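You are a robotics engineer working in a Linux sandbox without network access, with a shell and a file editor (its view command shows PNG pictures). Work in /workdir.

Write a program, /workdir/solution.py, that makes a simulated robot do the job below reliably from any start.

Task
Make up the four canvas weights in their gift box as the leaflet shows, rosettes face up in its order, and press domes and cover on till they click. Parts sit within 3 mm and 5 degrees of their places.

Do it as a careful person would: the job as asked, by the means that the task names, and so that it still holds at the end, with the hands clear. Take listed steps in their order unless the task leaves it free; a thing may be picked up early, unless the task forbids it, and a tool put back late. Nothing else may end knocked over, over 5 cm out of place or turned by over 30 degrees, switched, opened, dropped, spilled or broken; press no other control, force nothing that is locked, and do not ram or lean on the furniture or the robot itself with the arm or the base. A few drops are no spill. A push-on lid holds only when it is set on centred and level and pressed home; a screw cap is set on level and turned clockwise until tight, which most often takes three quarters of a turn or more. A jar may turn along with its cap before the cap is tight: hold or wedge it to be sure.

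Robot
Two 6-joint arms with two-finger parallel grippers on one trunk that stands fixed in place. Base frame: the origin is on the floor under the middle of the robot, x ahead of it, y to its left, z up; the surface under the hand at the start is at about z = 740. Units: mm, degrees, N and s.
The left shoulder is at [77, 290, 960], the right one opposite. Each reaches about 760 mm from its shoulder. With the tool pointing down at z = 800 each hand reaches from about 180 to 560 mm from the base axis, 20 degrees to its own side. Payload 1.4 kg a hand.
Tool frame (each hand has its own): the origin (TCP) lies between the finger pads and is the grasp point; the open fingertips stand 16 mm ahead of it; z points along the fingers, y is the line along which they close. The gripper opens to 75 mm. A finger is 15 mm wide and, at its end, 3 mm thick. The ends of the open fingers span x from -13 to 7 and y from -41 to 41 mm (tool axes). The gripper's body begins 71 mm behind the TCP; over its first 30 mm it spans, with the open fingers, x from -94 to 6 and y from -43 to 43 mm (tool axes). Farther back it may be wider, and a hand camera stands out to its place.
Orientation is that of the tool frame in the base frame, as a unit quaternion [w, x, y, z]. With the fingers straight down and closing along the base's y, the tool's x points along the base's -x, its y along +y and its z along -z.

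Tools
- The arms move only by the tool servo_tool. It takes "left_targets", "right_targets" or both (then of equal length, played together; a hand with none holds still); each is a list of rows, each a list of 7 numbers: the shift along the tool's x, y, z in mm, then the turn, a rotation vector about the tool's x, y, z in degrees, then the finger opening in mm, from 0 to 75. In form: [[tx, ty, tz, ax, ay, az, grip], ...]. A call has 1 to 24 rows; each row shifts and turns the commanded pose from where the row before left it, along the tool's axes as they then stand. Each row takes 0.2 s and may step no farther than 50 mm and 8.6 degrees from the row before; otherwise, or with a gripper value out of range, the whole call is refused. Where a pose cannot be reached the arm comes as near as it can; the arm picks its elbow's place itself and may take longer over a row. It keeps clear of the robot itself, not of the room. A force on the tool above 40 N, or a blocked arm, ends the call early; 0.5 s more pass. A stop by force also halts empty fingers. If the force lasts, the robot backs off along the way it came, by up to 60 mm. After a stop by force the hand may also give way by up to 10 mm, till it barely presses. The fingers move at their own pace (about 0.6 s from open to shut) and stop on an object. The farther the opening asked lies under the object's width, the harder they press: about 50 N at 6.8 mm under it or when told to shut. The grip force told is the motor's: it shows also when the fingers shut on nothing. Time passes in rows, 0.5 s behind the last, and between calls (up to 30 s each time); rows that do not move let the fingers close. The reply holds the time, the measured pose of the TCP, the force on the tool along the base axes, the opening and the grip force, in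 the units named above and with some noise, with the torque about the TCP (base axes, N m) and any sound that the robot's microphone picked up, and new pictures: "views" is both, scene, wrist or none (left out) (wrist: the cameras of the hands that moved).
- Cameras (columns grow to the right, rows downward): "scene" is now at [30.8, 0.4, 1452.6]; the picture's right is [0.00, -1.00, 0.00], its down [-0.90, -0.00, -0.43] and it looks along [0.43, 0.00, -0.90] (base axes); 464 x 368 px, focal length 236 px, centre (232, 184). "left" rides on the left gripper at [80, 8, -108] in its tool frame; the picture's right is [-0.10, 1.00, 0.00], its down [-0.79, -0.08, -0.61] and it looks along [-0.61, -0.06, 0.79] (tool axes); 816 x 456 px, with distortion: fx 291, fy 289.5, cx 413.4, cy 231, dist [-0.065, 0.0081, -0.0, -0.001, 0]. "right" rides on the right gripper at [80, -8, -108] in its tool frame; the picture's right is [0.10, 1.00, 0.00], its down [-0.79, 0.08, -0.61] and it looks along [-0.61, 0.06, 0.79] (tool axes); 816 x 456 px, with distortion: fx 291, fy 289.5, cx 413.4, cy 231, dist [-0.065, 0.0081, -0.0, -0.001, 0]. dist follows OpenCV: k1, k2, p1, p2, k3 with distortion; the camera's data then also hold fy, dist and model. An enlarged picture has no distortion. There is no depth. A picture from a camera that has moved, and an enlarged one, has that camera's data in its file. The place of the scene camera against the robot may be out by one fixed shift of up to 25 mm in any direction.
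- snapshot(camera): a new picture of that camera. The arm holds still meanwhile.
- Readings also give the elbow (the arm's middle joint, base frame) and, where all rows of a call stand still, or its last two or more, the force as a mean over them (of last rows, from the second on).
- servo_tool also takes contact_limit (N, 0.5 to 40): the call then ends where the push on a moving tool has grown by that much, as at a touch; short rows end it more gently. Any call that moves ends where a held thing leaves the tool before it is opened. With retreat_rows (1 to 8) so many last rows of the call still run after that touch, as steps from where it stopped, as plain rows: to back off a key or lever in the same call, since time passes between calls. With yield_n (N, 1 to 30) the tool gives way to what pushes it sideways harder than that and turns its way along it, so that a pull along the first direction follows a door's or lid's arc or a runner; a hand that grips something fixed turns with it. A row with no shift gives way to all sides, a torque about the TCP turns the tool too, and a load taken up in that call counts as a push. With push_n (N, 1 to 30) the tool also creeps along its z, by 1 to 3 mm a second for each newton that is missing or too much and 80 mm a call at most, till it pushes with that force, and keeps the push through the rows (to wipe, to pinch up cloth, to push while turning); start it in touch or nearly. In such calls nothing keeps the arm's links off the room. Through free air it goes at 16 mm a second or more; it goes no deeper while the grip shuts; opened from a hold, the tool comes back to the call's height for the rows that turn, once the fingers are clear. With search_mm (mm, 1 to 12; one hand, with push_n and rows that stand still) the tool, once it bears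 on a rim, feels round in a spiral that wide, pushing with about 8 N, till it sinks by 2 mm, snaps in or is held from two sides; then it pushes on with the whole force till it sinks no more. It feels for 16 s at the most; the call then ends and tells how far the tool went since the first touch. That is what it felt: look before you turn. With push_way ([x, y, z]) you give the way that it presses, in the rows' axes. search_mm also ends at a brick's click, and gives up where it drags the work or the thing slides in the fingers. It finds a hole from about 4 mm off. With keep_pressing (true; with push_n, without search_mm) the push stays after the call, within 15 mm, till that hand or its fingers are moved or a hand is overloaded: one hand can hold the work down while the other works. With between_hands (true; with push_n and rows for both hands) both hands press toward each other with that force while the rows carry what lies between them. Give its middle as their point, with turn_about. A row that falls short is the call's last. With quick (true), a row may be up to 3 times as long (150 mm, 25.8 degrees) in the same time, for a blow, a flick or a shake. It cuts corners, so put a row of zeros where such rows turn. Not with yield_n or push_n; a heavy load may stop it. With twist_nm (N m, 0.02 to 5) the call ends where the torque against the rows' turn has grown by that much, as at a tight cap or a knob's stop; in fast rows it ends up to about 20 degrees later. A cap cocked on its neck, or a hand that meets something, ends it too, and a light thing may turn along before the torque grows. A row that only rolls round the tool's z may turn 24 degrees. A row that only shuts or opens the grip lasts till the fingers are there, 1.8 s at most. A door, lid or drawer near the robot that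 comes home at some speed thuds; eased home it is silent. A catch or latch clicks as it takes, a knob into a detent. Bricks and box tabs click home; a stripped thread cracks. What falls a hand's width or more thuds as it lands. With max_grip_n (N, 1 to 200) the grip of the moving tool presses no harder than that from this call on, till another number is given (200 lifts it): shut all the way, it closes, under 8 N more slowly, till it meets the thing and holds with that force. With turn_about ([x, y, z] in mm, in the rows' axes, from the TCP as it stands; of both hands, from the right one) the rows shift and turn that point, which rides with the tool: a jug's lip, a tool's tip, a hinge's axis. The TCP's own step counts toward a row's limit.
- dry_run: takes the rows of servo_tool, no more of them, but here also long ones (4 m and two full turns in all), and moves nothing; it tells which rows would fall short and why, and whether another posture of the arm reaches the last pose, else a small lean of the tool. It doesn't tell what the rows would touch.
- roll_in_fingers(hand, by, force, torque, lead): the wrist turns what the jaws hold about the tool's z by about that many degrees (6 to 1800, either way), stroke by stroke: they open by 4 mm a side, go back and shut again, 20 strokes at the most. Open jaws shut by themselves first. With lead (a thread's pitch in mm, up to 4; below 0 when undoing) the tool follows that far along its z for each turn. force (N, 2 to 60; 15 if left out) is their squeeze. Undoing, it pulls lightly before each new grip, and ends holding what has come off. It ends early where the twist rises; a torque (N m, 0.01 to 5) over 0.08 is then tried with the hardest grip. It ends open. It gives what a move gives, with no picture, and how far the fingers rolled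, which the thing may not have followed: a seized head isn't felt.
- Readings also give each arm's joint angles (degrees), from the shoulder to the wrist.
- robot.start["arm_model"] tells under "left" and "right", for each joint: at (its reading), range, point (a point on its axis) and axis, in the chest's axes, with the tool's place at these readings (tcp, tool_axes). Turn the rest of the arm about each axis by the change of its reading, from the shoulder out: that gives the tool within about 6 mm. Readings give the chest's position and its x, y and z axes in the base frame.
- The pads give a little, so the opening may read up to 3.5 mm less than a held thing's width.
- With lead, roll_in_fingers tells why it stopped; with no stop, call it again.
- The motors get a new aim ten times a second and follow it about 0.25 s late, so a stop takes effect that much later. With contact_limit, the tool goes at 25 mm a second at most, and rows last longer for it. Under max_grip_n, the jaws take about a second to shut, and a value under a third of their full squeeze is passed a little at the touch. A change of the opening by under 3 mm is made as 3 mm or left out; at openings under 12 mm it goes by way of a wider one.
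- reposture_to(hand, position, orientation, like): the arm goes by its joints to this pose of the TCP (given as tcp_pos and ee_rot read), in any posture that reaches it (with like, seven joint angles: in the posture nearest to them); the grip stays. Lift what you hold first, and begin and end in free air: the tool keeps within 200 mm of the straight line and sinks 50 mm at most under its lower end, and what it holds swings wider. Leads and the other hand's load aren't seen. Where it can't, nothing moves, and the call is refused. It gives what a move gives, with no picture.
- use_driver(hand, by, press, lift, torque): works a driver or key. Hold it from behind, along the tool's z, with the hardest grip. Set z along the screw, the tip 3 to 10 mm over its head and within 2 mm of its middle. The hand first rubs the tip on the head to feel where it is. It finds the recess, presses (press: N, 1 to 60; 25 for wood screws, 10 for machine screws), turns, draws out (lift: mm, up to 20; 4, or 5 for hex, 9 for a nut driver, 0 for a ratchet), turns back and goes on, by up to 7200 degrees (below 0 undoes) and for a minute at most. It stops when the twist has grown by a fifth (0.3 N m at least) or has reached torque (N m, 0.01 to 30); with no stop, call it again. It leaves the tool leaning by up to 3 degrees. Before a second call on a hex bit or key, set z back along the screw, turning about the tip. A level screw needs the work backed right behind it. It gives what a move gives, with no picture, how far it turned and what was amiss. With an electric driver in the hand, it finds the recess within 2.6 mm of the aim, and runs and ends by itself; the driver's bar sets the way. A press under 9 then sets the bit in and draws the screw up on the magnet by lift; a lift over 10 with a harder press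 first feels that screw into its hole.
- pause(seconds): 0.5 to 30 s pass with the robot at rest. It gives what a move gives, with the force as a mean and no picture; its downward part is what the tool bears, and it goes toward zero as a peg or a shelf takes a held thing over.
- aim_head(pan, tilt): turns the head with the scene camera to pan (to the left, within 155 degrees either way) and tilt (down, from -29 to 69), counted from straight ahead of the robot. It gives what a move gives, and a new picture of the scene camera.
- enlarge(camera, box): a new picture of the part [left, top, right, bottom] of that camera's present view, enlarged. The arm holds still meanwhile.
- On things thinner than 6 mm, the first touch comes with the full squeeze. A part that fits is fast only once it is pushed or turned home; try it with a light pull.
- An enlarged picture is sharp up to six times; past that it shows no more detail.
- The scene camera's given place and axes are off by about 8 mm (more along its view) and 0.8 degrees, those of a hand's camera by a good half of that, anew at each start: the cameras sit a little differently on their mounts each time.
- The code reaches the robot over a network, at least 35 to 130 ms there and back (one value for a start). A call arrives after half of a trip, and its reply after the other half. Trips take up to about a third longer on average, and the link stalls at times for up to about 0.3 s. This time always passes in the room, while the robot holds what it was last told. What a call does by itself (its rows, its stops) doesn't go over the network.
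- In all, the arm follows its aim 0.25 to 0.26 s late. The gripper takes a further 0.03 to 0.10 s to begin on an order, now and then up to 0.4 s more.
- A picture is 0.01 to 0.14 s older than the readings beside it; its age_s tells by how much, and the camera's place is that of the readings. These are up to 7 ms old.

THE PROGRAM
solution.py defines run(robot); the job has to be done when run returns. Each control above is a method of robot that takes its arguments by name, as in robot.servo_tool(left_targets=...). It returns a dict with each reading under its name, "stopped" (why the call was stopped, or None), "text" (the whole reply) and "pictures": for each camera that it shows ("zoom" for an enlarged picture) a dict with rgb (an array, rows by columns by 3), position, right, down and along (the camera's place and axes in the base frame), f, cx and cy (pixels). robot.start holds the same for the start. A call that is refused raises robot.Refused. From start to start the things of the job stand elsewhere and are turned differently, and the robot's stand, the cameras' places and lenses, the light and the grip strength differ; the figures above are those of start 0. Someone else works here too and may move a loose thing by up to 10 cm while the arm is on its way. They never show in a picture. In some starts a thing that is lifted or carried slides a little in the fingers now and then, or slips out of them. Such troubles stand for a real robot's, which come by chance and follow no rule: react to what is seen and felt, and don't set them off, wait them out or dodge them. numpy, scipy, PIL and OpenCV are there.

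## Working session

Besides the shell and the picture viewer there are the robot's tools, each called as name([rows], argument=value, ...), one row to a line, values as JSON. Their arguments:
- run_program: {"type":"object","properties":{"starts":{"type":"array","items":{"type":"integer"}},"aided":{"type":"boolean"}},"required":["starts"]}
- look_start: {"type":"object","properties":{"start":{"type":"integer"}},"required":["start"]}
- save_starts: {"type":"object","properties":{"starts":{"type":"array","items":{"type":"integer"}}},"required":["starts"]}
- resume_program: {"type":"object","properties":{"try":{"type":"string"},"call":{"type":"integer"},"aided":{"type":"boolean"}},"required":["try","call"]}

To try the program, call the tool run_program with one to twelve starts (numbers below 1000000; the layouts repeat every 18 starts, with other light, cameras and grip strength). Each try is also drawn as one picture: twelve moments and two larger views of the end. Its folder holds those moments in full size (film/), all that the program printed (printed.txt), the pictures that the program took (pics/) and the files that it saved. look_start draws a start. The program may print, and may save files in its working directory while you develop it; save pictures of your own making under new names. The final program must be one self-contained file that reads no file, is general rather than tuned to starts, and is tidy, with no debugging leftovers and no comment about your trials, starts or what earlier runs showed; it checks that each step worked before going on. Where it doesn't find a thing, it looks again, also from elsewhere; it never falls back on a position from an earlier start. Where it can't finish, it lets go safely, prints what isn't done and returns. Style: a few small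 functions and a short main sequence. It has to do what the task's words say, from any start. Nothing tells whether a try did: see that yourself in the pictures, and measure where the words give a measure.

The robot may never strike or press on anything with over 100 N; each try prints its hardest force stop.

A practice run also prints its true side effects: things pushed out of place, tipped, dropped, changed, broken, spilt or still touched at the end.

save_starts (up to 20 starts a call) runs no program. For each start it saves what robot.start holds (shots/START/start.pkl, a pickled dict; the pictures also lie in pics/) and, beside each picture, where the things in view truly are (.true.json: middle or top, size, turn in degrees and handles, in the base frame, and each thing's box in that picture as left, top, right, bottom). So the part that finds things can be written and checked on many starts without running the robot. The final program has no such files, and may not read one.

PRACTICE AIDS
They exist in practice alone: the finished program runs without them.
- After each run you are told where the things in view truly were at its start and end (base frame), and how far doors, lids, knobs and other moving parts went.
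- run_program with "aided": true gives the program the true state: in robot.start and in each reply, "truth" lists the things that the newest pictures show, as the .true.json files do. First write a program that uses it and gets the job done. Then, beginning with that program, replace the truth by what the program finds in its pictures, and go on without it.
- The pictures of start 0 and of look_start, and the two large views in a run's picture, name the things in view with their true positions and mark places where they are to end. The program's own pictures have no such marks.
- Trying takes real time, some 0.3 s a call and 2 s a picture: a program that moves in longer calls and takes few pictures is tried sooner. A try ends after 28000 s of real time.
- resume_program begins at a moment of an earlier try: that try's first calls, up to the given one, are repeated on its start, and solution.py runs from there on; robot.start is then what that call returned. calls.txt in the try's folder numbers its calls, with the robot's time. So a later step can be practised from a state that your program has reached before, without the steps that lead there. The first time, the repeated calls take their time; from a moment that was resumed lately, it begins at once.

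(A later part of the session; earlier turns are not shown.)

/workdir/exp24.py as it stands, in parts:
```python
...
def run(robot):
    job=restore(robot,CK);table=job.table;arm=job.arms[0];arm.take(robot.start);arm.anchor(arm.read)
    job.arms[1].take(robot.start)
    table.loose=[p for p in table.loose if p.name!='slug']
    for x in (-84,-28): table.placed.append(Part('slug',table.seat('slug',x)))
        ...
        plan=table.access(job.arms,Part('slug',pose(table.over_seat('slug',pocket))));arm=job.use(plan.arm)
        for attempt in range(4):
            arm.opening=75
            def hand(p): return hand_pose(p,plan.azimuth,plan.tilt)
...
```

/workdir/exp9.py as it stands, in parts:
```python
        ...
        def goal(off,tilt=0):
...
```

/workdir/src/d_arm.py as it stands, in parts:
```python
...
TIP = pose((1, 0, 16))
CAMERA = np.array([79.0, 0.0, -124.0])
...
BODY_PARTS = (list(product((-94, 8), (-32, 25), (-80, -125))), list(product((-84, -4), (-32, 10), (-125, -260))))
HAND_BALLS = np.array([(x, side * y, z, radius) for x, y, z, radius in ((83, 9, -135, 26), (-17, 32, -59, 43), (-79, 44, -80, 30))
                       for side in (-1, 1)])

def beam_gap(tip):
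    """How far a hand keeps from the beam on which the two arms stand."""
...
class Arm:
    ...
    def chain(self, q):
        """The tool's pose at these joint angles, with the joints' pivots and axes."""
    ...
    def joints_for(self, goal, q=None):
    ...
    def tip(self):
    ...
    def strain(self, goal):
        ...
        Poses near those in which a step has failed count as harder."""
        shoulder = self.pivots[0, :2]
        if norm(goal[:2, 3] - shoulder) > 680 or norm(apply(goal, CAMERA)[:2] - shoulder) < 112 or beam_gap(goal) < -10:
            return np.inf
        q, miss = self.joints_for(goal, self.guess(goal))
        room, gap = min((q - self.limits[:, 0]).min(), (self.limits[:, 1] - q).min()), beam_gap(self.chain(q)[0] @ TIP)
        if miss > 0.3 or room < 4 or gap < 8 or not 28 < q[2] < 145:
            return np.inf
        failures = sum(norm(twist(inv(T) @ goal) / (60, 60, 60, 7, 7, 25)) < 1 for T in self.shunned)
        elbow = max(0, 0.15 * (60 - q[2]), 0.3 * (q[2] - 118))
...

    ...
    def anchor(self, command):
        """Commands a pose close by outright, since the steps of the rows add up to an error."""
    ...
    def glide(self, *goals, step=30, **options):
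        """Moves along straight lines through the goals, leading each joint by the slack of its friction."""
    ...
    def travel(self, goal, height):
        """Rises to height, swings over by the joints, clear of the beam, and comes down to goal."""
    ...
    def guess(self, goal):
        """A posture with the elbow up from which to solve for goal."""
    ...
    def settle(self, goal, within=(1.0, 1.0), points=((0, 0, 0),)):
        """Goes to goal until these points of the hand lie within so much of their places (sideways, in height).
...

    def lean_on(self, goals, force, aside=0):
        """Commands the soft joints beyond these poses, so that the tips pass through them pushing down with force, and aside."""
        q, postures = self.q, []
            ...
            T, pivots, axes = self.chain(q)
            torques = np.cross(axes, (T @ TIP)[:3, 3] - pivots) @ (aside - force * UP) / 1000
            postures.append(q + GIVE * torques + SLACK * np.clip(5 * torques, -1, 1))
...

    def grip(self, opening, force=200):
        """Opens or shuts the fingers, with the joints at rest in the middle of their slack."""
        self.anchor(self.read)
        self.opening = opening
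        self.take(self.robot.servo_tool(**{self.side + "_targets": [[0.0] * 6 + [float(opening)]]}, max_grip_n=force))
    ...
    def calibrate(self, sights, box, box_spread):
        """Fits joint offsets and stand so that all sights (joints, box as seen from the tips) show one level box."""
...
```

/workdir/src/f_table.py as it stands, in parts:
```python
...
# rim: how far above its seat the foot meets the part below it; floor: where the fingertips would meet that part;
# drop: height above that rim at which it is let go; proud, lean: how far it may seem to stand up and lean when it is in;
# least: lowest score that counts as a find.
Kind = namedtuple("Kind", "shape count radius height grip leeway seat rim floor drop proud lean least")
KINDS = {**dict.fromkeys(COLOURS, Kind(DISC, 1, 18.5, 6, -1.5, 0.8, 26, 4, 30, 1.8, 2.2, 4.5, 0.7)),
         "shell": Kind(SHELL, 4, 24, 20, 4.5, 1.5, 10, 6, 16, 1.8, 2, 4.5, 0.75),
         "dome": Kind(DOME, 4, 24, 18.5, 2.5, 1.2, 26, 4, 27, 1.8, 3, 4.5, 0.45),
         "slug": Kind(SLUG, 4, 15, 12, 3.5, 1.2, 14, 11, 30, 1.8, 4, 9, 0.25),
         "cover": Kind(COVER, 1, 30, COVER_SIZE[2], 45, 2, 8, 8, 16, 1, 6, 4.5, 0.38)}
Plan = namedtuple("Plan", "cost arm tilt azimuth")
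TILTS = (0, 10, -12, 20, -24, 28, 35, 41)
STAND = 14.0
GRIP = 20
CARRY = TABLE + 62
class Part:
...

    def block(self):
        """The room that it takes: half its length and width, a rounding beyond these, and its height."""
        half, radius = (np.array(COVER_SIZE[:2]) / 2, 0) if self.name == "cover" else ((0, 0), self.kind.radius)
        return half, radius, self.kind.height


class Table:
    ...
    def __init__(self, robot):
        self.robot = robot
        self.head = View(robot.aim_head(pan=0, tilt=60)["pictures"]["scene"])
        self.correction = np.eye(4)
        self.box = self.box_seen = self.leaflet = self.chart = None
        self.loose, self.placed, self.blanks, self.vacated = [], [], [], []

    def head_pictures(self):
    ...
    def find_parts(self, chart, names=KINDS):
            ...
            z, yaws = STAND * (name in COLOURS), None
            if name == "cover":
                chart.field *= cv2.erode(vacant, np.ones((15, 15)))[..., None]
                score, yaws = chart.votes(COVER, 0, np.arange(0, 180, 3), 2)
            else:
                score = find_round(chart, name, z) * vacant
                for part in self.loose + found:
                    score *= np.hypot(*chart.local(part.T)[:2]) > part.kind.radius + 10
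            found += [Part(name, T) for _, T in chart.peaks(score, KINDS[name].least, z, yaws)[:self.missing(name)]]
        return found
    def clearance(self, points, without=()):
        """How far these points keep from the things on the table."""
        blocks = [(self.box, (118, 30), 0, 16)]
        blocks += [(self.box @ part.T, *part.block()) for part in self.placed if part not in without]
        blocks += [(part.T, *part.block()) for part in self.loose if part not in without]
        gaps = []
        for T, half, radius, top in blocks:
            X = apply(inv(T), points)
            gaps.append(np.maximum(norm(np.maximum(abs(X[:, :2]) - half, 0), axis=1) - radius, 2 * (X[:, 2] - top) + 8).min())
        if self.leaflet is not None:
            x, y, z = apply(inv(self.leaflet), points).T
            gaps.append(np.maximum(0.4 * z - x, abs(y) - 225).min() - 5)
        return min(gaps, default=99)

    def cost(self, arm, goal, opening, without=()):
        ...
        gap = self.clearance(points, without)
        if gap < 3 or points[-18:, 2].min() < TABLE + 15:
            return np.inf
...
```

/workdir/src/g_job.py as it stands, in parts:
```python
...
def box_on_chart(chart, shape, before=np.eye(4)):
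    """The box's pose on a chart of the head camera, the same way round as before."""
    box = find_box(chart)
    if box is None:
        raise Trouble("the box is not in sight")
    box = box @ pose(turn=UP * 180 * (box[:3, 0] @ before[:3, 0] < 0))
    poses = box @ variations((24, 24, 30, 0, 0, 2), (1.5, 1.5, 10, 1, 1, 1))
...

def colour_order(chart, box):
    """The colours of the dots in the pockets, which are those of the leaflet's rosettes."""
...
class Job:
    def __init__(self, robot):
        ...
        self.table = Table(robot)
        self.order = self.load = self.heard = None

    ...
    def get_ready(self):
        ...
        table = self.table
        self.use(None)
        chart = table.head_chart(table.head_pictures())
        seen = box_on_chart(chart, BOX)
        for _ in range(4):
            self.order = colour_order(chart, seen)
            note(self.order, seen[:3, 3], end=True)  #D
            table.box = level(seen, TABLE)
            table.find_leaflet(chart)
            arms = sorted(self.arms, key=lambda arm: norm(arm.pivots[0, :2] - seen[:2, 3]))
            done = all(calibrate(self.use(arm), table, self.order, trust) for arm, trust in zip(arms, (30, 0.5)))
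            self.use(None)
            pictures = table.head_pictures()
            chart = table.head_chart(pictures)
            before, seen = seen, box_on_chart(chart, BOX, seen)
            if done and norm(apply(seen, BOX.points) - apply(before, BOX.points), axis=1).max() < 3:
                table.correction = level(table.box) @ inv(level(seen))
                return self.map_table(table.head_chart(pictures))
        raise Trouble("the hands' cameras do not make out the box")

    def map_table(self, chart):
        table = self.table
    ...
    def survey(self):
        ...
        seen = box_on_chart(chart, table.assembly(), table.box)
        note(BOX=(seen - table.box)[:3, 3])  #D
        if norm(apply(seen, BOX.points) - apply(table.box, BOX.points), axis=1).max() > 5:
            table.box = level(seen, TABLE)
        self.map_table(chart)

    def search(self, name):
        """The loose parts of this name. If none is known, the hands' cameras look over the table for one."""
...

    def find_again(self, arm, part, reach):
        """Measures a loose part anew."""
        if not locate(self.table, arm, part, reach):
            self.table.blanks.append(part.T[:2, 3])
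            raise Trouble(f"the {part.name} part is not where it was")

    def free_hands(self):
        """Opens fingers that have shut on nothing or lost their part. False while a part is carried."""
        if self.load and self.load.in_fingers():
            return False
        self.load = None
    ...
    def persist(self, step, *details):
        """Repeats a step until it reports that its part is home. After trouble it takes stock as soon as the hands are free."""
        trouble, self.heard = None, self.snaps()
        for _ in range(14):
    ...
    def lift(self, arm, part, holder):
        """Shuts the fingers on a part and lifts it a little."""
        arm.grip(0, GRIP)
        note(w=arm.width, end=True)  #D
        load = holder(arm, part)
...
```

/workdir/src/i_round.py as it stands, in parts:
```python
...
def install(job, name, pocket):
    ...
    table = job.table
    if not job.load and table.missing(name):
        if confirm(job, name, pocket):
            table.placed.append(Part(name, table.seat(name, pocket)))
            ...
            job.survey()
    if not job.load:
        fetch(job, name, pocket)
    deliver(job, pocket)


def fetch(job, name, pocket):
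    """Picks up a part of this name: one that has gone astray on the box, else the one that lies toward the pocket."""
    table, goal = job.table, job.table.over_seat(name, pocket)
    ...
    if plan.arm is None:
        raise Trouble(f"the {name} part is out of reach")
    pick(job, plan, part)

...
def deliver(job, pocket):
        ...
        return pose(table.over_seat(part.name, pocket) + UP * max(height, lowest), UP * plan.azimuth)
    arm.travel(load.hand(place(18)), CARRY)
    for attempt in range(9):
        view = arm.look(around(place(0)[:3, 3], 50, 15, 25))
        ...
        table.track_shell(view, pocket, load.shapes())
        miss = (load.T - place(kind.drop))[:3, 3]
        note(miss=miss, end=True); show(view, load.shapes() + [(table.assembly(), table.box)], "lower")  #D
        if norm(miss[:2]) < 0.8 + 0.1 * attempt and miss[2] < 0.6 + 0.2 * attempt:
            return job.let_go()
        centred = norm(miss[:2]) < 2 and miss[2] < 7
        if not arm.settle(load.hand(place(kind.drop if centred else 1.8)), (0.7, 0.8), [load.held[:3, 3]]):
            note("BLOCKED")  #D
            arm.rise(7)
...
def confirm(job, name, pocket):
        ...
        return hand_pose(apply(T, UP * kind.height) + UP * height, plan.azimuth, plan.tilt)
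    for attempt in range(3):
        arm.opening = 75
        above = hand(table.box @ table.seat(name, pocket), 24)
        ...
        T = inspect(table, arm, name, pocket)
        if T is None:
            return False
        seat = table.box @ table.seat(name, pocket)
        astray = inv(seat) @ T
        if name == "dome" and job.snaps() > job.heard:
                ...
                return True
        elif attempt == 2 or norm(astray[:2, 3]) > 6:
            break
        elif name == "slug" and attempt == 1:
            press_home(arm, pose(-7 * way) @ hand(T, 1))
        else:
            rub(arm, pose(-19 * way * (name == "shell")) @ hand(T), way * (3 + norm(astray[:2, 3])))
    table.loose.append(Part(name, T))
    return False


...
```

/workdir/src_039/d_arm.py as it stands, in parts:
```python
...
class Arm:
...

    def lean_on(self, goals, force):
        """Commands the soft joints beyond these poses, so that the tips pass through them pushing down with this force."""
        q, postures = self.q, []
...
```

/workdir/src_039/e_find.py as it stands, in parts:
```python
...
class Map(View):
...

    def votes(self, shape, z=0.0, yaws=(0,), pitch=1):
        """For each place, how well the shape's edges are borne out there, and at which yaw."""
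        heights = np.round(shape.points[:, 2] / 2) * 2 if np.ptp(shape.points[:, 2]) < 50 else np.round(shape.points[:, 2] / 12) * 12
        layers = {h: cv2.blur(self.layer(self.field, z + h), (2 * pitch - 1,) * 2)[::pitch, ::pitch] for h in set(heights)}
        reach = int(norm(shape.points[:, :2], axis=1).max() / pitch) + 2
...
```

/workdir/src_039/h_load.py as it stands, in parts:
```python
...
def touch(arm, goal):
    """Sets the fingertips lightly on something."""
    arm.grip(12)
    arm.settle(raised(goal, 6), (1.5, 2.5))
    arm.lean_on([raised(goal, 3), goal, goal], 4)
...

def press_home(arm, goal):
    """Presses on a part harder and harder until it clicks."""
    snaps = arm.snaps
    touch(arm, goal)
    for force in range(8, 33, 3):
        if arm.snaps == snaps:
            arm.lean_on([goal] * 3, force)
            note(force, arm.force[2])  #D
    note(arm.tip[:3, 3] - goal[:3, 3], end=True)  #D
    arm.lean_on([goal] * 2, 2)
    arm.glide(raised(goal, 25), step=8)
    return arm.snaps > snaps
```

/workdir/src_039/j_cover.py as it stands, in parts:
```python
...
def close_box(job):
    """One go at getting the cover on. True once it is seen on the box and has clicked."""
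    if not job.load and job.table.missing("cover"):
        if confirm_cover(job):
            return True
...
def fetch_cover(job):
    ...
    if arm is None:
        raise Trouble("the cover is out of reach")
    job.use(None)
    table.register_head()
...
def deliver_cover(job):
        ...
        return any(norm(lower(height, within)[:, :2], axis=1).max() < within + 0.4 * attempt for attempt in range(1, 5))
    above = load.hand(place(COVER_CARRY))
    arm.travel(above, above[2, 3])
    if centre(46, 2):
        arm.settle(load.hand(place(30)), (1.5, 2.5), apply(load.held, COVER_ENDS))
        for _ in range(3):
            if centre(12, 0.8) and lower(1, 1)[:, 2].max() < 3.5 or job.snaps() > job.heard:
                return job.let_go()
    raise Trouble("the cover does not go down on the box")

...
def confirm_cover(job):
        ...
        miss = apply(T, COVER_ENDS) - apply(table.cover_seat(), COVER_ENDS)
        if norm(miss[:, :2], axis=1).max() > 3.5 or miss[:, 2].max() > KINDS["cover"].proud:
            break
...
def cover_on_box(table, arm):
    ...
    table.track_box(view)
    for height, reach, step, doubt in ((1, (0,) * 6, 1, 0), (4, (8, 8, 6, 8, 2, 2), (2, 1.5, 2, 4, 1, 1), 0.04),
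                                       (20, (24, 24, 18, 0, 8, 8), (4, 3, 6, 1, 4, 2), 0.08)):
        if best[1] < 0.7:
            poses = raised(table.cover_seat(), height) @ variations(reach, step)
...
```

```bash
cd /workdir && cp -r src src_043 && python3 - <<'EOF'
import re
def sub(f,a,b,n=1):
    s=open('src/'+f).read()
    assert s.count(a)>=1,(f,a)
    if n==1: assert s.count(a)==1,(f,a,s.count(a))
    open('src/'+f,'w').write(s.replace(a,b))

# ---- arm
sub('d_arm.py','''HAND_BALLS = np.array([(x, side * y, z, radius) for x, y, z, radius in ((83, 9, -135, 26), (-17, 32, -59, 43), (-79, 44, -80, 30))
                       for side in (-1, 1)])''','''HAND_BALLS = np.array([(x, side * y, z, radius) for side in (-1, 1)
                       for x, y, z, radius in ((83, 9, -135, 26), (-17, 32, -59, 43), (-79, 44, -80, 30), (0, 36, -15, 18))])''')
sub('d_arm.py','''        shoulder = self.pivots[0, :2]
        if norm(goal[:2, 3] - shoulder) > 680 or norm(apply(goal, CAMERA)[:2] - shoulder) < 112 or beam_gap(goal) < -10:
            return np.inf
        q, miss = self.joints_for(goal, self.guess(goal))
        room, gap = min((q - self.limits[:, 0]).min(), (self.limits[:, 1] - q).min()), beam_gap(self.chain(q)[0] @ TIP)
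        if miss > 0.3 or room < 4 or gap < 8 or not 28 < q[2] < 145:
            return np.inf
''','''        shoulder, roughly = self.pivots[0, :2], inv(self.stand) @ goal
        if norm(roughly[:2, 3] - shoulder) > 680 or beam_gap(roughly) < -20:
            return np.inf
        q, miss = self.joints_for(goal, self.guess(goal))
        read = self.chain(q)[0] @ TIP
        room, gap = min((q - self.limits[:, 0]).min(), (self.limits[:, 1] - q).min()), beam_gap(read)
        if miss > 0.3 or room < 4 or gap < 8 or not 28 < q[2] < 145 or norm(apply(read, CAMERA)[:2] - shoulder) < 104:
            return np.inf
''')
sub('d_arm.py','''    def lean_on(self, goals, force, aside=0):
        """Commands the soft joints beyond these poses, so that the tips pass through them pushing down with force, and aside."""''','''    def lean_on(self, goals, force):
        """Commands the soft joints beyond these poses, so that the tips pass through them pushing down with force."""''')
sub('d_arm.py','@ (aside - force * UP) / 1000','@ UP * -force / 1000')
sub('d_arm.py','''        """Opens or shuts the fingers, with the joints at rest in the middle of their slack."""
        self.anchor(self.read)
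''','''        """Opens or shuts the fingers."""
''')

# ---- table
sub('f_table.py','''# drop: height above that rim at which it is let go; proud, lean: how far it may seem to stand up and lean when it is in;
# least: lowest score that counts as a find.
Kind = namedtuple("Kind", "shape count radius height grip leeway seat rim floor drop proud lean least")
KINDS = {**dict.fromkeys(COLOURS, Kind(DISC, 1, 18.5, 6, -1.5, 0.8, 26, 4, 30, 1.8, 2.2, 4.5, 0.7)),
         "shell": Kind(SHELL, 4, 24, 20, 4.5, 1.5, 10, 6, 16, 1.8, 2, 4.5, 0.75),
         "dome": Kind(DOME, 4, 24, 18.5, 2.5, 1.2, 26, 4, 27, 1.8, 3, 4.5, 0.45),
         "slug": Kind(SLUG, 4, 15, 12, 3.5, 1.2, 14, 11, 30, 1.8, 4, 9, 0.25),
         "cover": Kind(COVER, 1, 30, COVER_SIZE[2], 45, 2, 8, 8, 16, 1, 6, 4.5, 0.38)}
Plan = namedtuple("Plan", "cost arm tilt azimuth")
TILTS = (0, 10, -12, 20, -24, 28, 35, 41)
''','''# play: how far off centre it may be let go; proud, lean: how far it may seem to stand up and lean when it is in;
# least: lowest score that counts as a find.
Kind = namedtuple("Kind", "shape count radius height grip leeway seat rim floor play proud lean least")
KINDS = {"cover": Kind(COVER, 1, 30, COVER_SIZE[2], 23, 2, 8, 8, 16, 0.8, 10, 4.5, 0.38),
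         **dict.fromkeys(COLOURS, Kind(DISC, 1, 18.5, 6, -1.5, 0.8, 26, 4, 30.6, 0.8, 3.6, 4.5, 0.7)),
         "shell": Kind(SHELL, 4, 24, 20, 4.5, 1.5, 10, 6, 16, 0.8, 2, 4.5, 0.75),
         "dome": Kind(DOME, 4, 24, 18.5, 2.5, 1.2, 26, 4, 27, 0.8, 3, 4.5, 0.45),
         "slug": Kind(SLUG, 4, 15, 12, 3.5, 1.2, 14, 11, 30, 0.45, 4, 9, 0.25)}
Plan = namedtuple("Plan", "cost arm tilt azimuth")
TILTS = (0, 10, -12, 20, -24, 28, -32, 35, 41)
DROP = 1.8
''')
sub('f_table.py','''    def block(self):
        """The room that it takes: half its length and width, a rounding beyond these, and its height."""
        half, radius = (np.array(COVER_SIZE[:2]) / 2, 0) if self.name == "cover" else ((0, 0), self.kind.radius)
        return half, radius, self.kind.height
''','''    def beside(self, points, frame=np.eye(4)):
        """How far these points lie outside its outline, and how far above its top."""
        X = apply(inv(frame @ self.T), points)
        half, radius = (np.array(COVER_SIZE[:2]) / 2, 0) if self.name == "cover" else (0, self.kind.radius)
        return norm(np.maximum(abs(X[..., :2]) - half, 0), axis=-1) - radius, X[..., 2] - self.kind.height
''')
sub('f_table.py','''        blocks = [(self.box, (118, 30), 0, 16)]
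        blocks += [(self.box @ part.T, *part.block()) for part in self.placed if part not in without]
        blocks += [(part.T, *part.block()) for part in self.loose if part not in without]
        gaps = []
        for T, half, radius, top in blocks:
            X = apply(inv(T), points)
            gaps.append(np.maximum(norm(np.maximum(abs(X[:, :2]) - half, 0), axis=1) - radius, 2 * (X[:, 2] - top) + 8).min())
''','''        X = apply(inv(self.box), points)
        spaces = [(norm(np.maximum(abs(X[:, :2]) - (118, 30), 0), axis=1), X[:, 2] - 16)]
        spaces += [part.beside(points, self.box) for part in self.placed if part not in without]
        spaces += [part.beside(points) for part in self.loose if part not in without]
        gaps = [np.maximum(outside, 2 * above + 8).min() for outside, above in spaces]
''')
sub('f_table.py','        return min(gaps, default=99)','        return min(gaps)')
sub('f_table.py','points[-18:, 2].min() < TABLE + 15','points[-45:, 2].min() < TABLE + 15')
sub('f_table.py','''            if name == "cover":
                chart.field *= cv2.erode(vacant, np.ones((15, 15)))[..., None]
                score, yaws = chart.votes(COVER, 0, np.arange(0, 180, 3), 2)
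            else:
                score = find_round(chart, name, z) * vacant
                for part in self.loose + found:
                    score *= np.hypot(*chart.local(part.T)[:2]) > part.kind.radius + 10
''','''            if name == "cover":
                score, yaws = chart.votes(COVER, 0, np.arange(0, 180, 3), 2, cv2.erode(vacant, np.ones((15, 15)))[..., None])
            else:
                score = find_round(chart, name, z) * vacant
                for part in self.loose + found:
                    score *= part.beside(chart.ground)[0] > 8
''')
sub('e_find.py','def votes(self, shape, z=0.0, yaws=(0,), pitch=1):','def votes(self, shape, z=0.0, yaws=(0,), pitch=1, where=1):')
sub('e_find.py','''        layers = {h: cv2.blur(self.layer(self.field, z + h), (2 * pitch - 1,) * 2)[::pitch, ::pitch] for h in set(heights)}''',
'''        layers = {h: cv2.blur(self.layer(self.field * where, z + h), (2 * pitch - 1,) * 2)[::pitch, ::pitch] for h in set(heights)}''')
sub('f_table.py','''        self.head = View(robot.aim_head(pan=0, tilt=60)["pictures"]["scene"])
        self.correction = np.eye(4)
        self.box = self.box_seen = self.leaflet = self.chart = None
        self.loose, self.placed, self.blanks, self.vacated = [], [], [], []
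''','''        self.head = self.correction = self.box = self.box_seen = self.leaflet = self.chart = None
        self.loose, self.placed, self.blanks, self.vacated = [], [], [], []

    def aim_head(self, tilt):
        self.head, self.correction = View(self.robot.aim_head(pan=0, tilt=tilt)["pictures"]["scene"]), np.eye(4)
''')

# ---- job
sub('g_job.py','''    """The box's pose on a chart of the head camera, the same way round as before."""
    box = find_box(chart)
    if box is None:
        raise Trouble("the box is not in sight")
''','''    """The box's pose on a chart of the head camera, the same way round as before, or None."""
    box = find_box(chart)
    if box is None:
        return None
''')
sub('g_job.py','''def colour_order(chart, box):''','''def box_shift(before, after):
    return norm(apply(after, BOX.points) - apply(before, BOX.points), axis=1).max()


def colour_order(chart, box):''')
sub('g_job.py','''        self.use(None)
        chart = table.head_chart(table.head_pictures())
        seen = box_on_chart(chart, BOX)
        for _ in range(4):
            self.order = colour_order(chart, seen)
            note(self.order, seen[:3, 3], end=True)  #D
            table.box = level(seen, TABLE)
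            table.find_leaflet(chart)
            arms = sorted(self.arms, key=lambda arm: norm(arm.pivots[0, :2] - seen[:2, 3]))
            done = all(calibrate(self.use(arm), table, self.order, trust) for arm, trust in zip(arms, (30, 0.5)))
            self.use(None)
            pictures = table.head_pictures()
            chart = table.head_chart(pictures)
            before, seen = seen, box_on_chart(chart, BOX, seen)
            if done and norm(apply(seen, BOX.points) - apply(before, BOX.points), axis=1).max() < 3:
                table.correction = level(table.box) @ inv(level(seen))
                return self.map_table(table.head_chart(pictures))
        raise Trouble("the hands' cameras do not make out the box")
''','''        self.use(None)
        for tilt in (60, 60, 55, 65, 60):
            table.aim_head(tilt)
            chart = table.head_chart(table.head_pictures())
            before = box_on_chart(chart, BOX)
            if before is None:
                continue
            self.order, table.box = colour_order(chart, before), level(before, TABLE)
            note(self.order, before[:3, 3], end=True)  #D
            table.find_leaflet(chart)
            arms = sorted(self.arms, key=lambda arm: norm(arm.pivots[0, :2] - before[:2, 3]))
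            done = all(calibrate(self.use(arm), table, self.order, trust) for arm, trust in zip(arms, (30, 0.5)))
            self.use(None)
            pictures = table.head_pictures()
            seen = box_on_chart(table.head_chart(pictures), BOX, before)
            if done and seen is not None and box_shift(before, seen) < 3:
                table.correction = level(table.box) @ inv(level(seen))
                return self.map_table(table.head_chart(pictures))
        raise Trouble("the cameras do not make out the box")
''')
sub('g_job.py','''        note(BOX=(seen - table.box)[:3, 3])  #D
        if norm(apply(seen, BOX.points) - apply(table.box, BOX.points), axis=1).max() > 5:
''','''        note(BOX=None if seen is None else (seen - table.box)[:3, 3])  #D
        if seen is not None and box_shift(table.box, seen) > 5:
''')
sub('g_job.py','self.order = self.load = self.heard = None','self.order = self.load = self.heard = self.brought = None')
sub('g_job.py','trouble, self.heard = None, self.snaps()','trouble, self.heard, self.brought = None, self.snaps(), False')
sub('g_job.py','''        arm.grip(0, GRIP)
''','''        arm.anchor(arm.read)
        arm.grip(0, GRIP)
''')
sub('g_job.py','''    def find_again(self, arm, part, reach):
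        """Measures a loose part anew."""
        if not locate(self.table, arm, part, reach):
            self.table.blanks.append(part.T[:2, 3])
            raise Trouble(f"the {part.name} part is not where it was")
''','''    def find_again(self, arm, part, reach):
        """Measures a loose part anew."""
        if not locate(self.table, arm, part, reach):
            self.doubt(part, "is not where it was")

    def doubt(self, part, reason):
        """Gives up this go at a part. A place that has failed twice is left off the map."""
        self.table.blanks.append(part.T[:2, 3])
        raise Trouble(f"the {part.name} part {reason}")
''')

# ---- load
sub('h_load.py','''    arm.grip(12)
''','''    arm.anchor(arm.read)
    arm.grip(12)
''')
sub('h_load.py','''def press_home(arm, goal):
    """Presses on a part harder and harder until it clicks."""
    snaps = arm.snaps
    touch(arm, goal)
    for force in range(8, 33, 3):
        if arm.snaps == snaps:
            arm.lean_on([goal] * 3, force)
            note(force, arm.force[2])  #D
    note(arm.tip[:3, 3] - goal[:3, 3], end=True)  #D
    arm.lean_on([goal] * 2, 2)
    arm.glide(raised(goal, 25), step=8)
    return arm.snaps > snaps''','''def press(arm, goal, done):
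    """Presses harder and harder until done holds for the force reached."""
    for force in range(8, 33, 3):
        if not done(force - 3):
            arm.lean_on([goal] * 3, force)
            note(force, arm.force[2])  #D
    note(arm.tip[:3, 3] - goal[:3, 3], end=True)  #D
    arm.lean_on([goal] * 2, 2)
    arm.glide(raised(goal, 25), step=8)


def press_home(arm, goal):
    """Presses on a part until it clicks. False if it does not."""
    snaps = arm.snaps
    touch(arm, goal)
    press(arm, goal, lambda force: arm.snaps > snaps)
    return arm.snaps > snaps


def poke(arm, goal):
    """Presses on one spot with shut fingers until it gives way by more than the arm does."""
    arm.grip(0, 10)
    arm.settle(raised(goal, 5), (1.5, 2))
    arm.settle(raised(goal, 0.5), (0.8, 1))
    press(arm, goal, lambda force: goal[2, 3] - arm.tip[2, 3] > 4.5 + force / 4)''')

# ---- round
sub('i_round.py','''    if not job.load and table.missing(name):
        if confirm(job, name, pocket):''','''    if not job.load and (job.brought or table.missing(name)):
        if confirm(job, name, pocket):''')
sub('i_round.py','''        raise Trouble(f"the {name} part is out of reach")
''','''        job.doubt(part, "is out of reach")
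''')
sub('i_round.py','''    arm.travel(load.hand(place(18)), CARRY)
''','''    job.brought = True
    arm.travel(load.hand(place(18)), CARRY)
''')
sub('i_round.py','''        miss = (load.T - place(kind.drop))[:3, 3]''','''        miss = (load.T - place(DROP))[:3, 3]''')
sub('i_round.py','''        if norm(miss[:2]) < 0.8 + 0.1 * attempt and miss[2] < 0.6 + 0.2 * attempt:
            return job.let_go()
        centred = norm(miss[:2]) < 2 and miss[2] < 7
        if not arm.settle(load.hand(place(kind.drop if centred else 1.8)), (0.7, 0.8), [load.held[:3, 3]]):
''','''        if norm(miss[:2]) < kind.play + 0.1 * attempt and miss[2] < 0.6 + 0.2 * attempt:
            return job.let_go()
        if not arm.settle(load.hand(place(DROP)), (kind.play - 0.1, 0.8), [load.held[:3, 3]]):
''')
sub('i_round.py','''        elif attempt == 2 or norm(astray[:2, 3]) > 6:
            break
        elif name == "slug" and attempt == 1:
            press_home(arm, pose(-7 * way) @ hand(T, 1))
        else:
            rub(arm, pose(-19 * way * (name == "shell")) @ hand(T), way * (3 + norm(astray[:2, 3])))
    table.loose.append(Part(name, T))
    return False
''','''        elif attempt == 3 or norm(astray[:2, 3]) > 6:
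            break
        elif name == "slug" and attempt > 0 and lean_of(astray) > kind.lean:
            poke(arm, pose(-7 * heading(azimuth_of(T[:3, 2]))) @ hand(T, 3.5))
        else:
            rub(arm, pose(-19 * way * (name == "shell")) @ hand(T), way * (3 + norm(astray[:2, 3])))
    if name == "slug" and astray[2, 3] < 8:
        raise Trouble("a slug is wedged in its shell")
    table.loose.append(Part(name, T))
    return False
''')
sub('i_round.py','''    for attempt in range(3):
        arm.opening = 75''','''    for attempt in range(4):
        arm.opening = 75''')

# ---- cover
sub('j_cover.py','''    if not job.load and job.table.missing("cover"):
        if confirm_cover(job):''','''    if not job.load and (job.brought or job.table.missing("cover")):
        if confirm_cover(job):''')
sub('j_cover.py','''        raise Trouble("the cover is out of reach")
''','''        job.doubt(part, "is out of reach")
''')
sub('j_cover.py','''    above = load.hand(place(COVER_CARRY))
    arm.travel(above, above[2, 3])
    if centre(46, 2):
        arm.settle(load.hand(place(30)), (1.5, 2.5), apply(load.held, COVER_ENDS))
        for _ in range(3):
            if centre(12, 0.8) and lower(1, 1)[:, 2].max() < 3.5 or job.snaps() > job.heard:
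                return job.let_go()
''','''    above, job.brought = load.hand(place(COVER_CARRY)), True
    arm.travel(above, above[2, 3])
    if centre(46, 2):
        for _ in range(4):
            lower(24, 1.5)
            if centre(11, load.part.kind.play):
                arm.settle(load.hand(place(6)), (0.7, 1), apply(load.held, COVER_ENDS))
                if lower(1, 1)[:, 2].max() < 4.5 or job.snaps() > job.heard:
                    return job.let_go()
''')
sub('j_cover.py','''norm(miss[:, :2], axis=1).max() > 3.5 or''','''norm(miss[:, :2], axis=1).max() > 8 or''')
sub('j_cover.py','''(4, (8, 8, 6, 8, 2, 2), (2, 1.5, 2, 4, 1, 1), 0.04),''','''(4, (8, 8, 6, 8, 2, 2), (2, 1.5, 2, 4, 1, 1), 0.1),''')
sub('j_cover.py','''(4, 3, 6, 1, 4, 2), 0.08)):
        if best[1] < 0.7:''','''(4, 3, 6, 1, 4, 2), 0.12)):
        if best[1] < 0.65:''')
EOF
grep -n "block()\|kind.drop" src/*.py; ./build.sh xdev.py && cat dv.py && cat m_plan2.py
```

```text
import glob,json,pickle,sys,time
exec(''.join(open(f).read() for f in sorted(glob.glob('/workdir/src/*.py')))+open('/workdir/xdev.py').read())
from mont import mont
def loadpic(png):
    d=json.load(open(png[:-4]+'.json'));d['rgb']=cv2.imread(png)[...,::-1].copy();return d
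def true_things(s): 
    out={}
    for c in ('scene','left','right'):
        for t in json.load(open('/workdir/shots/%d/pics/000_%s.true.json'%(s%18,c)))['things']: out[tuple(t['centre'])]=t
    return list(out.values())
from dv import *
from multiprocessing import Pool
class R: start=pickle.load(open('shots/15/start.pkl','rb'))
arms=[Arm(R,'left'),Arm(R,'right')]
def one(s):
    t0=time.time();th=true_things(s)
    tb=Table.__new__(Table);tb.placed=[];tb.leaflet=None;tb.loose=[]
    t=[t for t in th if 'box' in t['name']][0];tb.box=pose([*t['centre'][:2],TABLE],UP*t['yaw']);k=0
    for t in th:
        n=[n for n in ('shell','slug','disc','dome') if n in t['name']]
        if n:
            n=n[0]
            if n=='disc': n=COLOURS[k%4];k+=1
            tb.loose.append(Part(n,pose([*t['centre'][:2],TABLE+14*(n in COLOURS)])))
    out='%2d box %s|'%(s,tb.box[:2,3])
    for stage in ('shell','slug','disc','dome'):
        for k in range(4):
            name=COLOURS[k] if stage=='disc' else stage;g=tb.over_seat(name,POCKETS[k])
            parts=sorted(tb.lying(name),key=lambda p:p.T[1,3])
            if not parts: continue
            rank=sum(tb.over_seat(name,x)[1]<g[1] for x in POCKETS if x>POCKETS[k]);p=parts[min(rank,len(parts)-1)]
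            pl=tb.plan(arms,p,g,relay=15)
            out+=' %s'%('X' if pl[0]==np.inf else '%s%d:%.0f'%(pl[1].side[0],pl[2],pl[0]));tb.loose.remove(p);tb.placed.append(Part(name,tb.seat(name,POCKETS[k])))
        out+=' |'
    return out+'%.0fs'%(time.time()-t0)
for o in Pool(4).map(one,range(18)): print(o)
```

```bash
cd /workdir && python3 - <<'EOF'
def sub(f,a,b):
    s=open('src/'+f).read()
    assert s.count(a)==1,(f,a,s.count(a))
    open('src/'+f,'w').write(s.replace(a,b))
sub('i_round.py','''    if not job.load and (job.brought or table.missing(name)):
        if confirm(job, name, pocket):
            table.placed.append(Part(name, table.seat(name, pocket)))
            return True
        if table.missing(name):
            job.survey()
    if not job.load:
        fetch(job, name, pocket)
    deliver(job, pocket)
''','''    if not job.load:
        if (job.brought or table.missing(name)) and confirm(job, name, pocket):
            table.placed.append(Part(name, table.seat(name, pocket)))
            return True
        fetch(job, name, pocket)
    return deliver(job, pocket)
''')
sub('i_round.py','''        if T is None:
            return False
        seat = table.box''','''        if T is None:
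            job.account_for(name)
            return False
        seat = table.box''')
sub('j_cover.py','''    if not job.load and (job.brought or job.table.missing("cover")):
        if confirm_cover(job):
            return True
        if job.table.missing("cover"):
            job.survey()
    if not job.load:
        fetch_cover(job)
    deliver_cover(job)
''','''    if not job.load:
        if (job.brought or job.table.missing("cover")) and confirm_cover(job):
            return True
        fetch_cover(job)
    return deliver_cover(job)
''')
sub('j_cover.py','''        if T is None:
            return False
''','''        if T is None:
            job.account_for("cover")
            return False
''')
sub('g_job.py','''    def search(self, name):''','''    def account_for(self, name):
        if self.table.missing(name):
            self.survey()

    def search(self, name):''')
EOF
./build.sh xdev.py && time python3 m_plan2.py; cat m_dry5.py
```

```text
 0 box [373.  23.]| l-24:5 l-12:1 l-24:6 r-12:3 | l0:0 l-12:1 l0:0 r-12:3 | r20:2 r0:1 r0:0 r0:0 | l0:0 l0:2 r0:0 |16s
 1 box [536. -84.]| r28:4 l35:6 l41:8 r0:2 | l41:4 r28:3 l41:5 r10:2 | r35:4 r20:3 r35:4 r20:2 | l28:3 r20:3 r0:2 |39s
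 2 box [465. -37.]| l-12:2 l0:1 r0:2 r0:1 | l0:1 l28:3 l28:3 l35:4 | r20:2 r0:1 r0:1 r0:0 | l0:1 r-12:2 r0:1 |19s
 3 box [455.  81.]| l0:0 l-12:2 l0:1 l0:1 | l0:1 l0:1 l0:1 l0:2 | r41:4 r28:3 r20:2 r10:2 | l0:0 l20:2 r20:3 |17s
 4 box [495. 144.]| l0:0 l20:3 l0:1 l0:1 | l0:1 l28:3 l0:1 l0:1 | r28:18 l28:3 r35:4 r28:3 | l0:1 r41:6 r35:5 |26s
 5 box [421.  65.]| l-12:1 l0:0 l0:0 r0:0 | l0:0 l0:2 l-24:3 l0:1 | r35:4 r20:2 r20:2 r0:0 | l0:1 r20:2 r-24:4 |19s
 6 box [430.   9.]| l0:1 l0:0 r10:1 r0:1 | l-24:4 l0:0 l28:3 r20:3 | r20:2 r0:1 r20:2 r0:1 | l0:0 l0:0 r-12:2 |16s
 7 box [469.  62.]| l0:0 l0:2 l-12:2 r0:1 | l0:1 l0:1 l0:1 r0:1 | r41:4 r28:3 r28:3 r10:1 | l0:0 l0:2 r20:2 |18s
 8 box [455. 126.]| l0:1 l0:0 l0:0 l0:1 | l28:3 l-12:2 l0:0 l-12:2 | l41:6 l20:3 r28:3 r20:2 | l0:0 l28:4 r28:3 |27s
 9 box [452. 115.]| l0:0 l-12:2 l0:1 l-12:2 | l0:1 l0:1 l28:3 l20:2 | r41:5 r35:4 r35:4 r20:2 | l0:0 l20:2 r28:4 |23s
10 box [387. -13.]| l20:2 l-12:2 r-12:4 r0:0 | l0:0 l0:0 l10:1 r0:0 | r0:1 r0:0 r0:0 r0:0 | l0:1 r-12:2 r-32:5 |12s
11 box [437. -51.]| l-24:4 l0:1 r0:0 r0:0 | l35:4 l0:1 l20:2 r0:1 | r0:2 r0:1 r0:1 r0:0 | l10:1 r0:2 r10:2 |15s
12 box [395.  43.]| l0:0 l-12:1 l20:2 r28:4 | l0:3 l28:4 l0:0 l10:2 | r10:2 r0:1 r10:2 r0:1 | r0:1 r0:1 r0:2 |17s
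13 box [340. -67.]| l-24:3 l0:0 r0:1 r0:0 | l0:0 l0:0 l10:1 l20:2 | r0:0 r-12:2 r0:0 r-12:1 | l0:0 r-32:5 r0:1 |12s
14 box [463.  42.]| l-12:2 l41:7 l0:1 r0:1 | l0:0 l0:1 l0:1 r0:1 | r35:4 r28:3 r20:2 r0:1 | l0:1 r28:4 r20:2 |21s
15 box [415.  11.]| l0:0 r20:3 l0:1 r0:0 | l-12:3 l20:2 l0:1 r0:0 | r20:2 r10:1 r20:3 r0:1 | r20:3 r-24:4 r0:0 |12s
16 box [361. 135.]| l-12:1 l-32:5 l-24:6 l-24:4 | l0:2 l0:0 l0:0 l0:0 | r35:4 l0:2 r20:2 r0:1 | l-12:1 l-12:3 l0:1 |18s
17 box [413. 135.]| l0:0 l20:4 l-12:2 l0:0 | l0:2 l0:0 l0:1 l28:3 | r20:2 r20:2 r35:4 l35:4 | r0:2 l0:1 r41:6 |14s
from dv import *
import re
a=Arm.__new__(Arm);a.__dict__.update(pickle.load(open('runs/042_start49/arm.pkl','rb')))
B=[];F=[]
for f in ('042','047'):
  for P,Q,msg in pickle.load(open('runs/%s_start49/dry.pkl'%f,'rb')):
    fails=[int(x) for x in re.findall(r'\d+',msg.split('(')[0])] if msg else []
    for k,(T,q) in enumerate(zip(P,Q)):
        r=(beam_gap(T),norm(apply(T,CAMERA)[:2]-a.pivots[0,:2]),apply(T,CAMERA)[2],q[2],norm(T[:2,3]-a.pivots[0,:2]),np.degrees(np.arcsin(-T[2,0])),q[5],T[2,3])
        if k+4 in fails: B.append(r);break
        F.append(r)
B=np.array(B);F=np.array(F)
print('first failures with gap>6 (gap, cam radius, cam z, elbow, tip radius, tilt, roll, z)');print(B[B[:,0]>6][np.argsort(B[B[:,0]>6][:,1])])
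G=F[F[:,0]>6];print('free, smallest cam radius');print(G[np.argsort(G[:,1])[:8]])
real	1m34.834s
user	3m0.277s
sys	0m0.160s
```

```bash
cd /workdir && python3 m_dry5.py | head -40
```

```text
first failures with gap>6 (gap, cam radius, cam z, elbow, tip radius, tilt, roll, z)
[[ 20.5  55.9 889.5 161.6 171.6  20.    4.6 800. ]
 [ 26.3  63.1 908.4 155.1 159.   10.   -8.6 800. ]
 [ 26.   67.2 908.4 153.8 165.8  10.   -4.1 800. ]
 [  6.4  67.7 902.7 147.8 119.2 -12.    0.9 765. ]
 [  9.6  68.4 892.4 161.5 195.9  28.    3.  820. ]
 [ 19.3  68.7 944.  148.1 139.8   0.  -13.3 820. ]
 [ 27.2  73.  928.4 150.6 167.7  10.  -10.4 820. ]
 [  9.9  75.4 957.7 141.6 126.4 -12.   -3.8 820. ]
 [ 13.3  76.6 957.7 141.2 127.8 -12.    2.7 820. ]
 [ 11.3  77.4 944.  144.5 156.2   0.   -1.9 820. ]
 [ 19.7  78.6 937.7 142.8 129.6 -12.   -3.5 800. ]
 [ 24.5  78.9 924.  146.8 157.3   0.    3.8 800. ]
 [  9.1  79.5 924.  146.5 158.5   0.   -0.7 800. ]
 [ 11.5  79.6 937.7 143.9 127.3 -12.   10.2 800. ]
 [ 22.1  82.6 928.4 147.9 181.9  10.   -1.  820. ]
 [ 16.8  83.5 957.7 139.7 134.8 -12.    2.4 820. ]
 [ 36.7  83.6 944.  143.2 162.6   0.   -0.4 820. ]
 [ 24.2  83.7 944.  143.2 162.7   0.    0.7 820. ]
 [ 12.   88.9 924.  147.3 157.    0.   17.2 800. ]
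 [ 32.3  89.3 944.  143.7 161.6   0.   13.5 820. ]
 [  6.7 210.3 892.  129.6 210.5 -32.  -46.6 745. ]]
free, smallest cam radius
[[  7.6  64.9 889.  153.2 143.5   0.    2.8 765. ]
 [ 20.5  66.3 889.5 159.7 182.   20.    4.5 800. ]
 [ 33.4  70.6 908.4 153.6 166.6  10.   -8.6 800. ]
 [  6.1  72.7 909.5 157.  177.2  20.  -17.  820. ]
 [ 17.4  72.7 889.  151.4 151.4   0.    2.8 765. ]
 [  8.4  73.4 889.  154.6 139.7   0.   17.2 765. ]
 [ 22.2  74.4 892.4 161.4 193.2  28.  -15.2 820. ]
 [ 15.2  74.5 889.  152.3 148.4   0.   11.1 765. ]]
```

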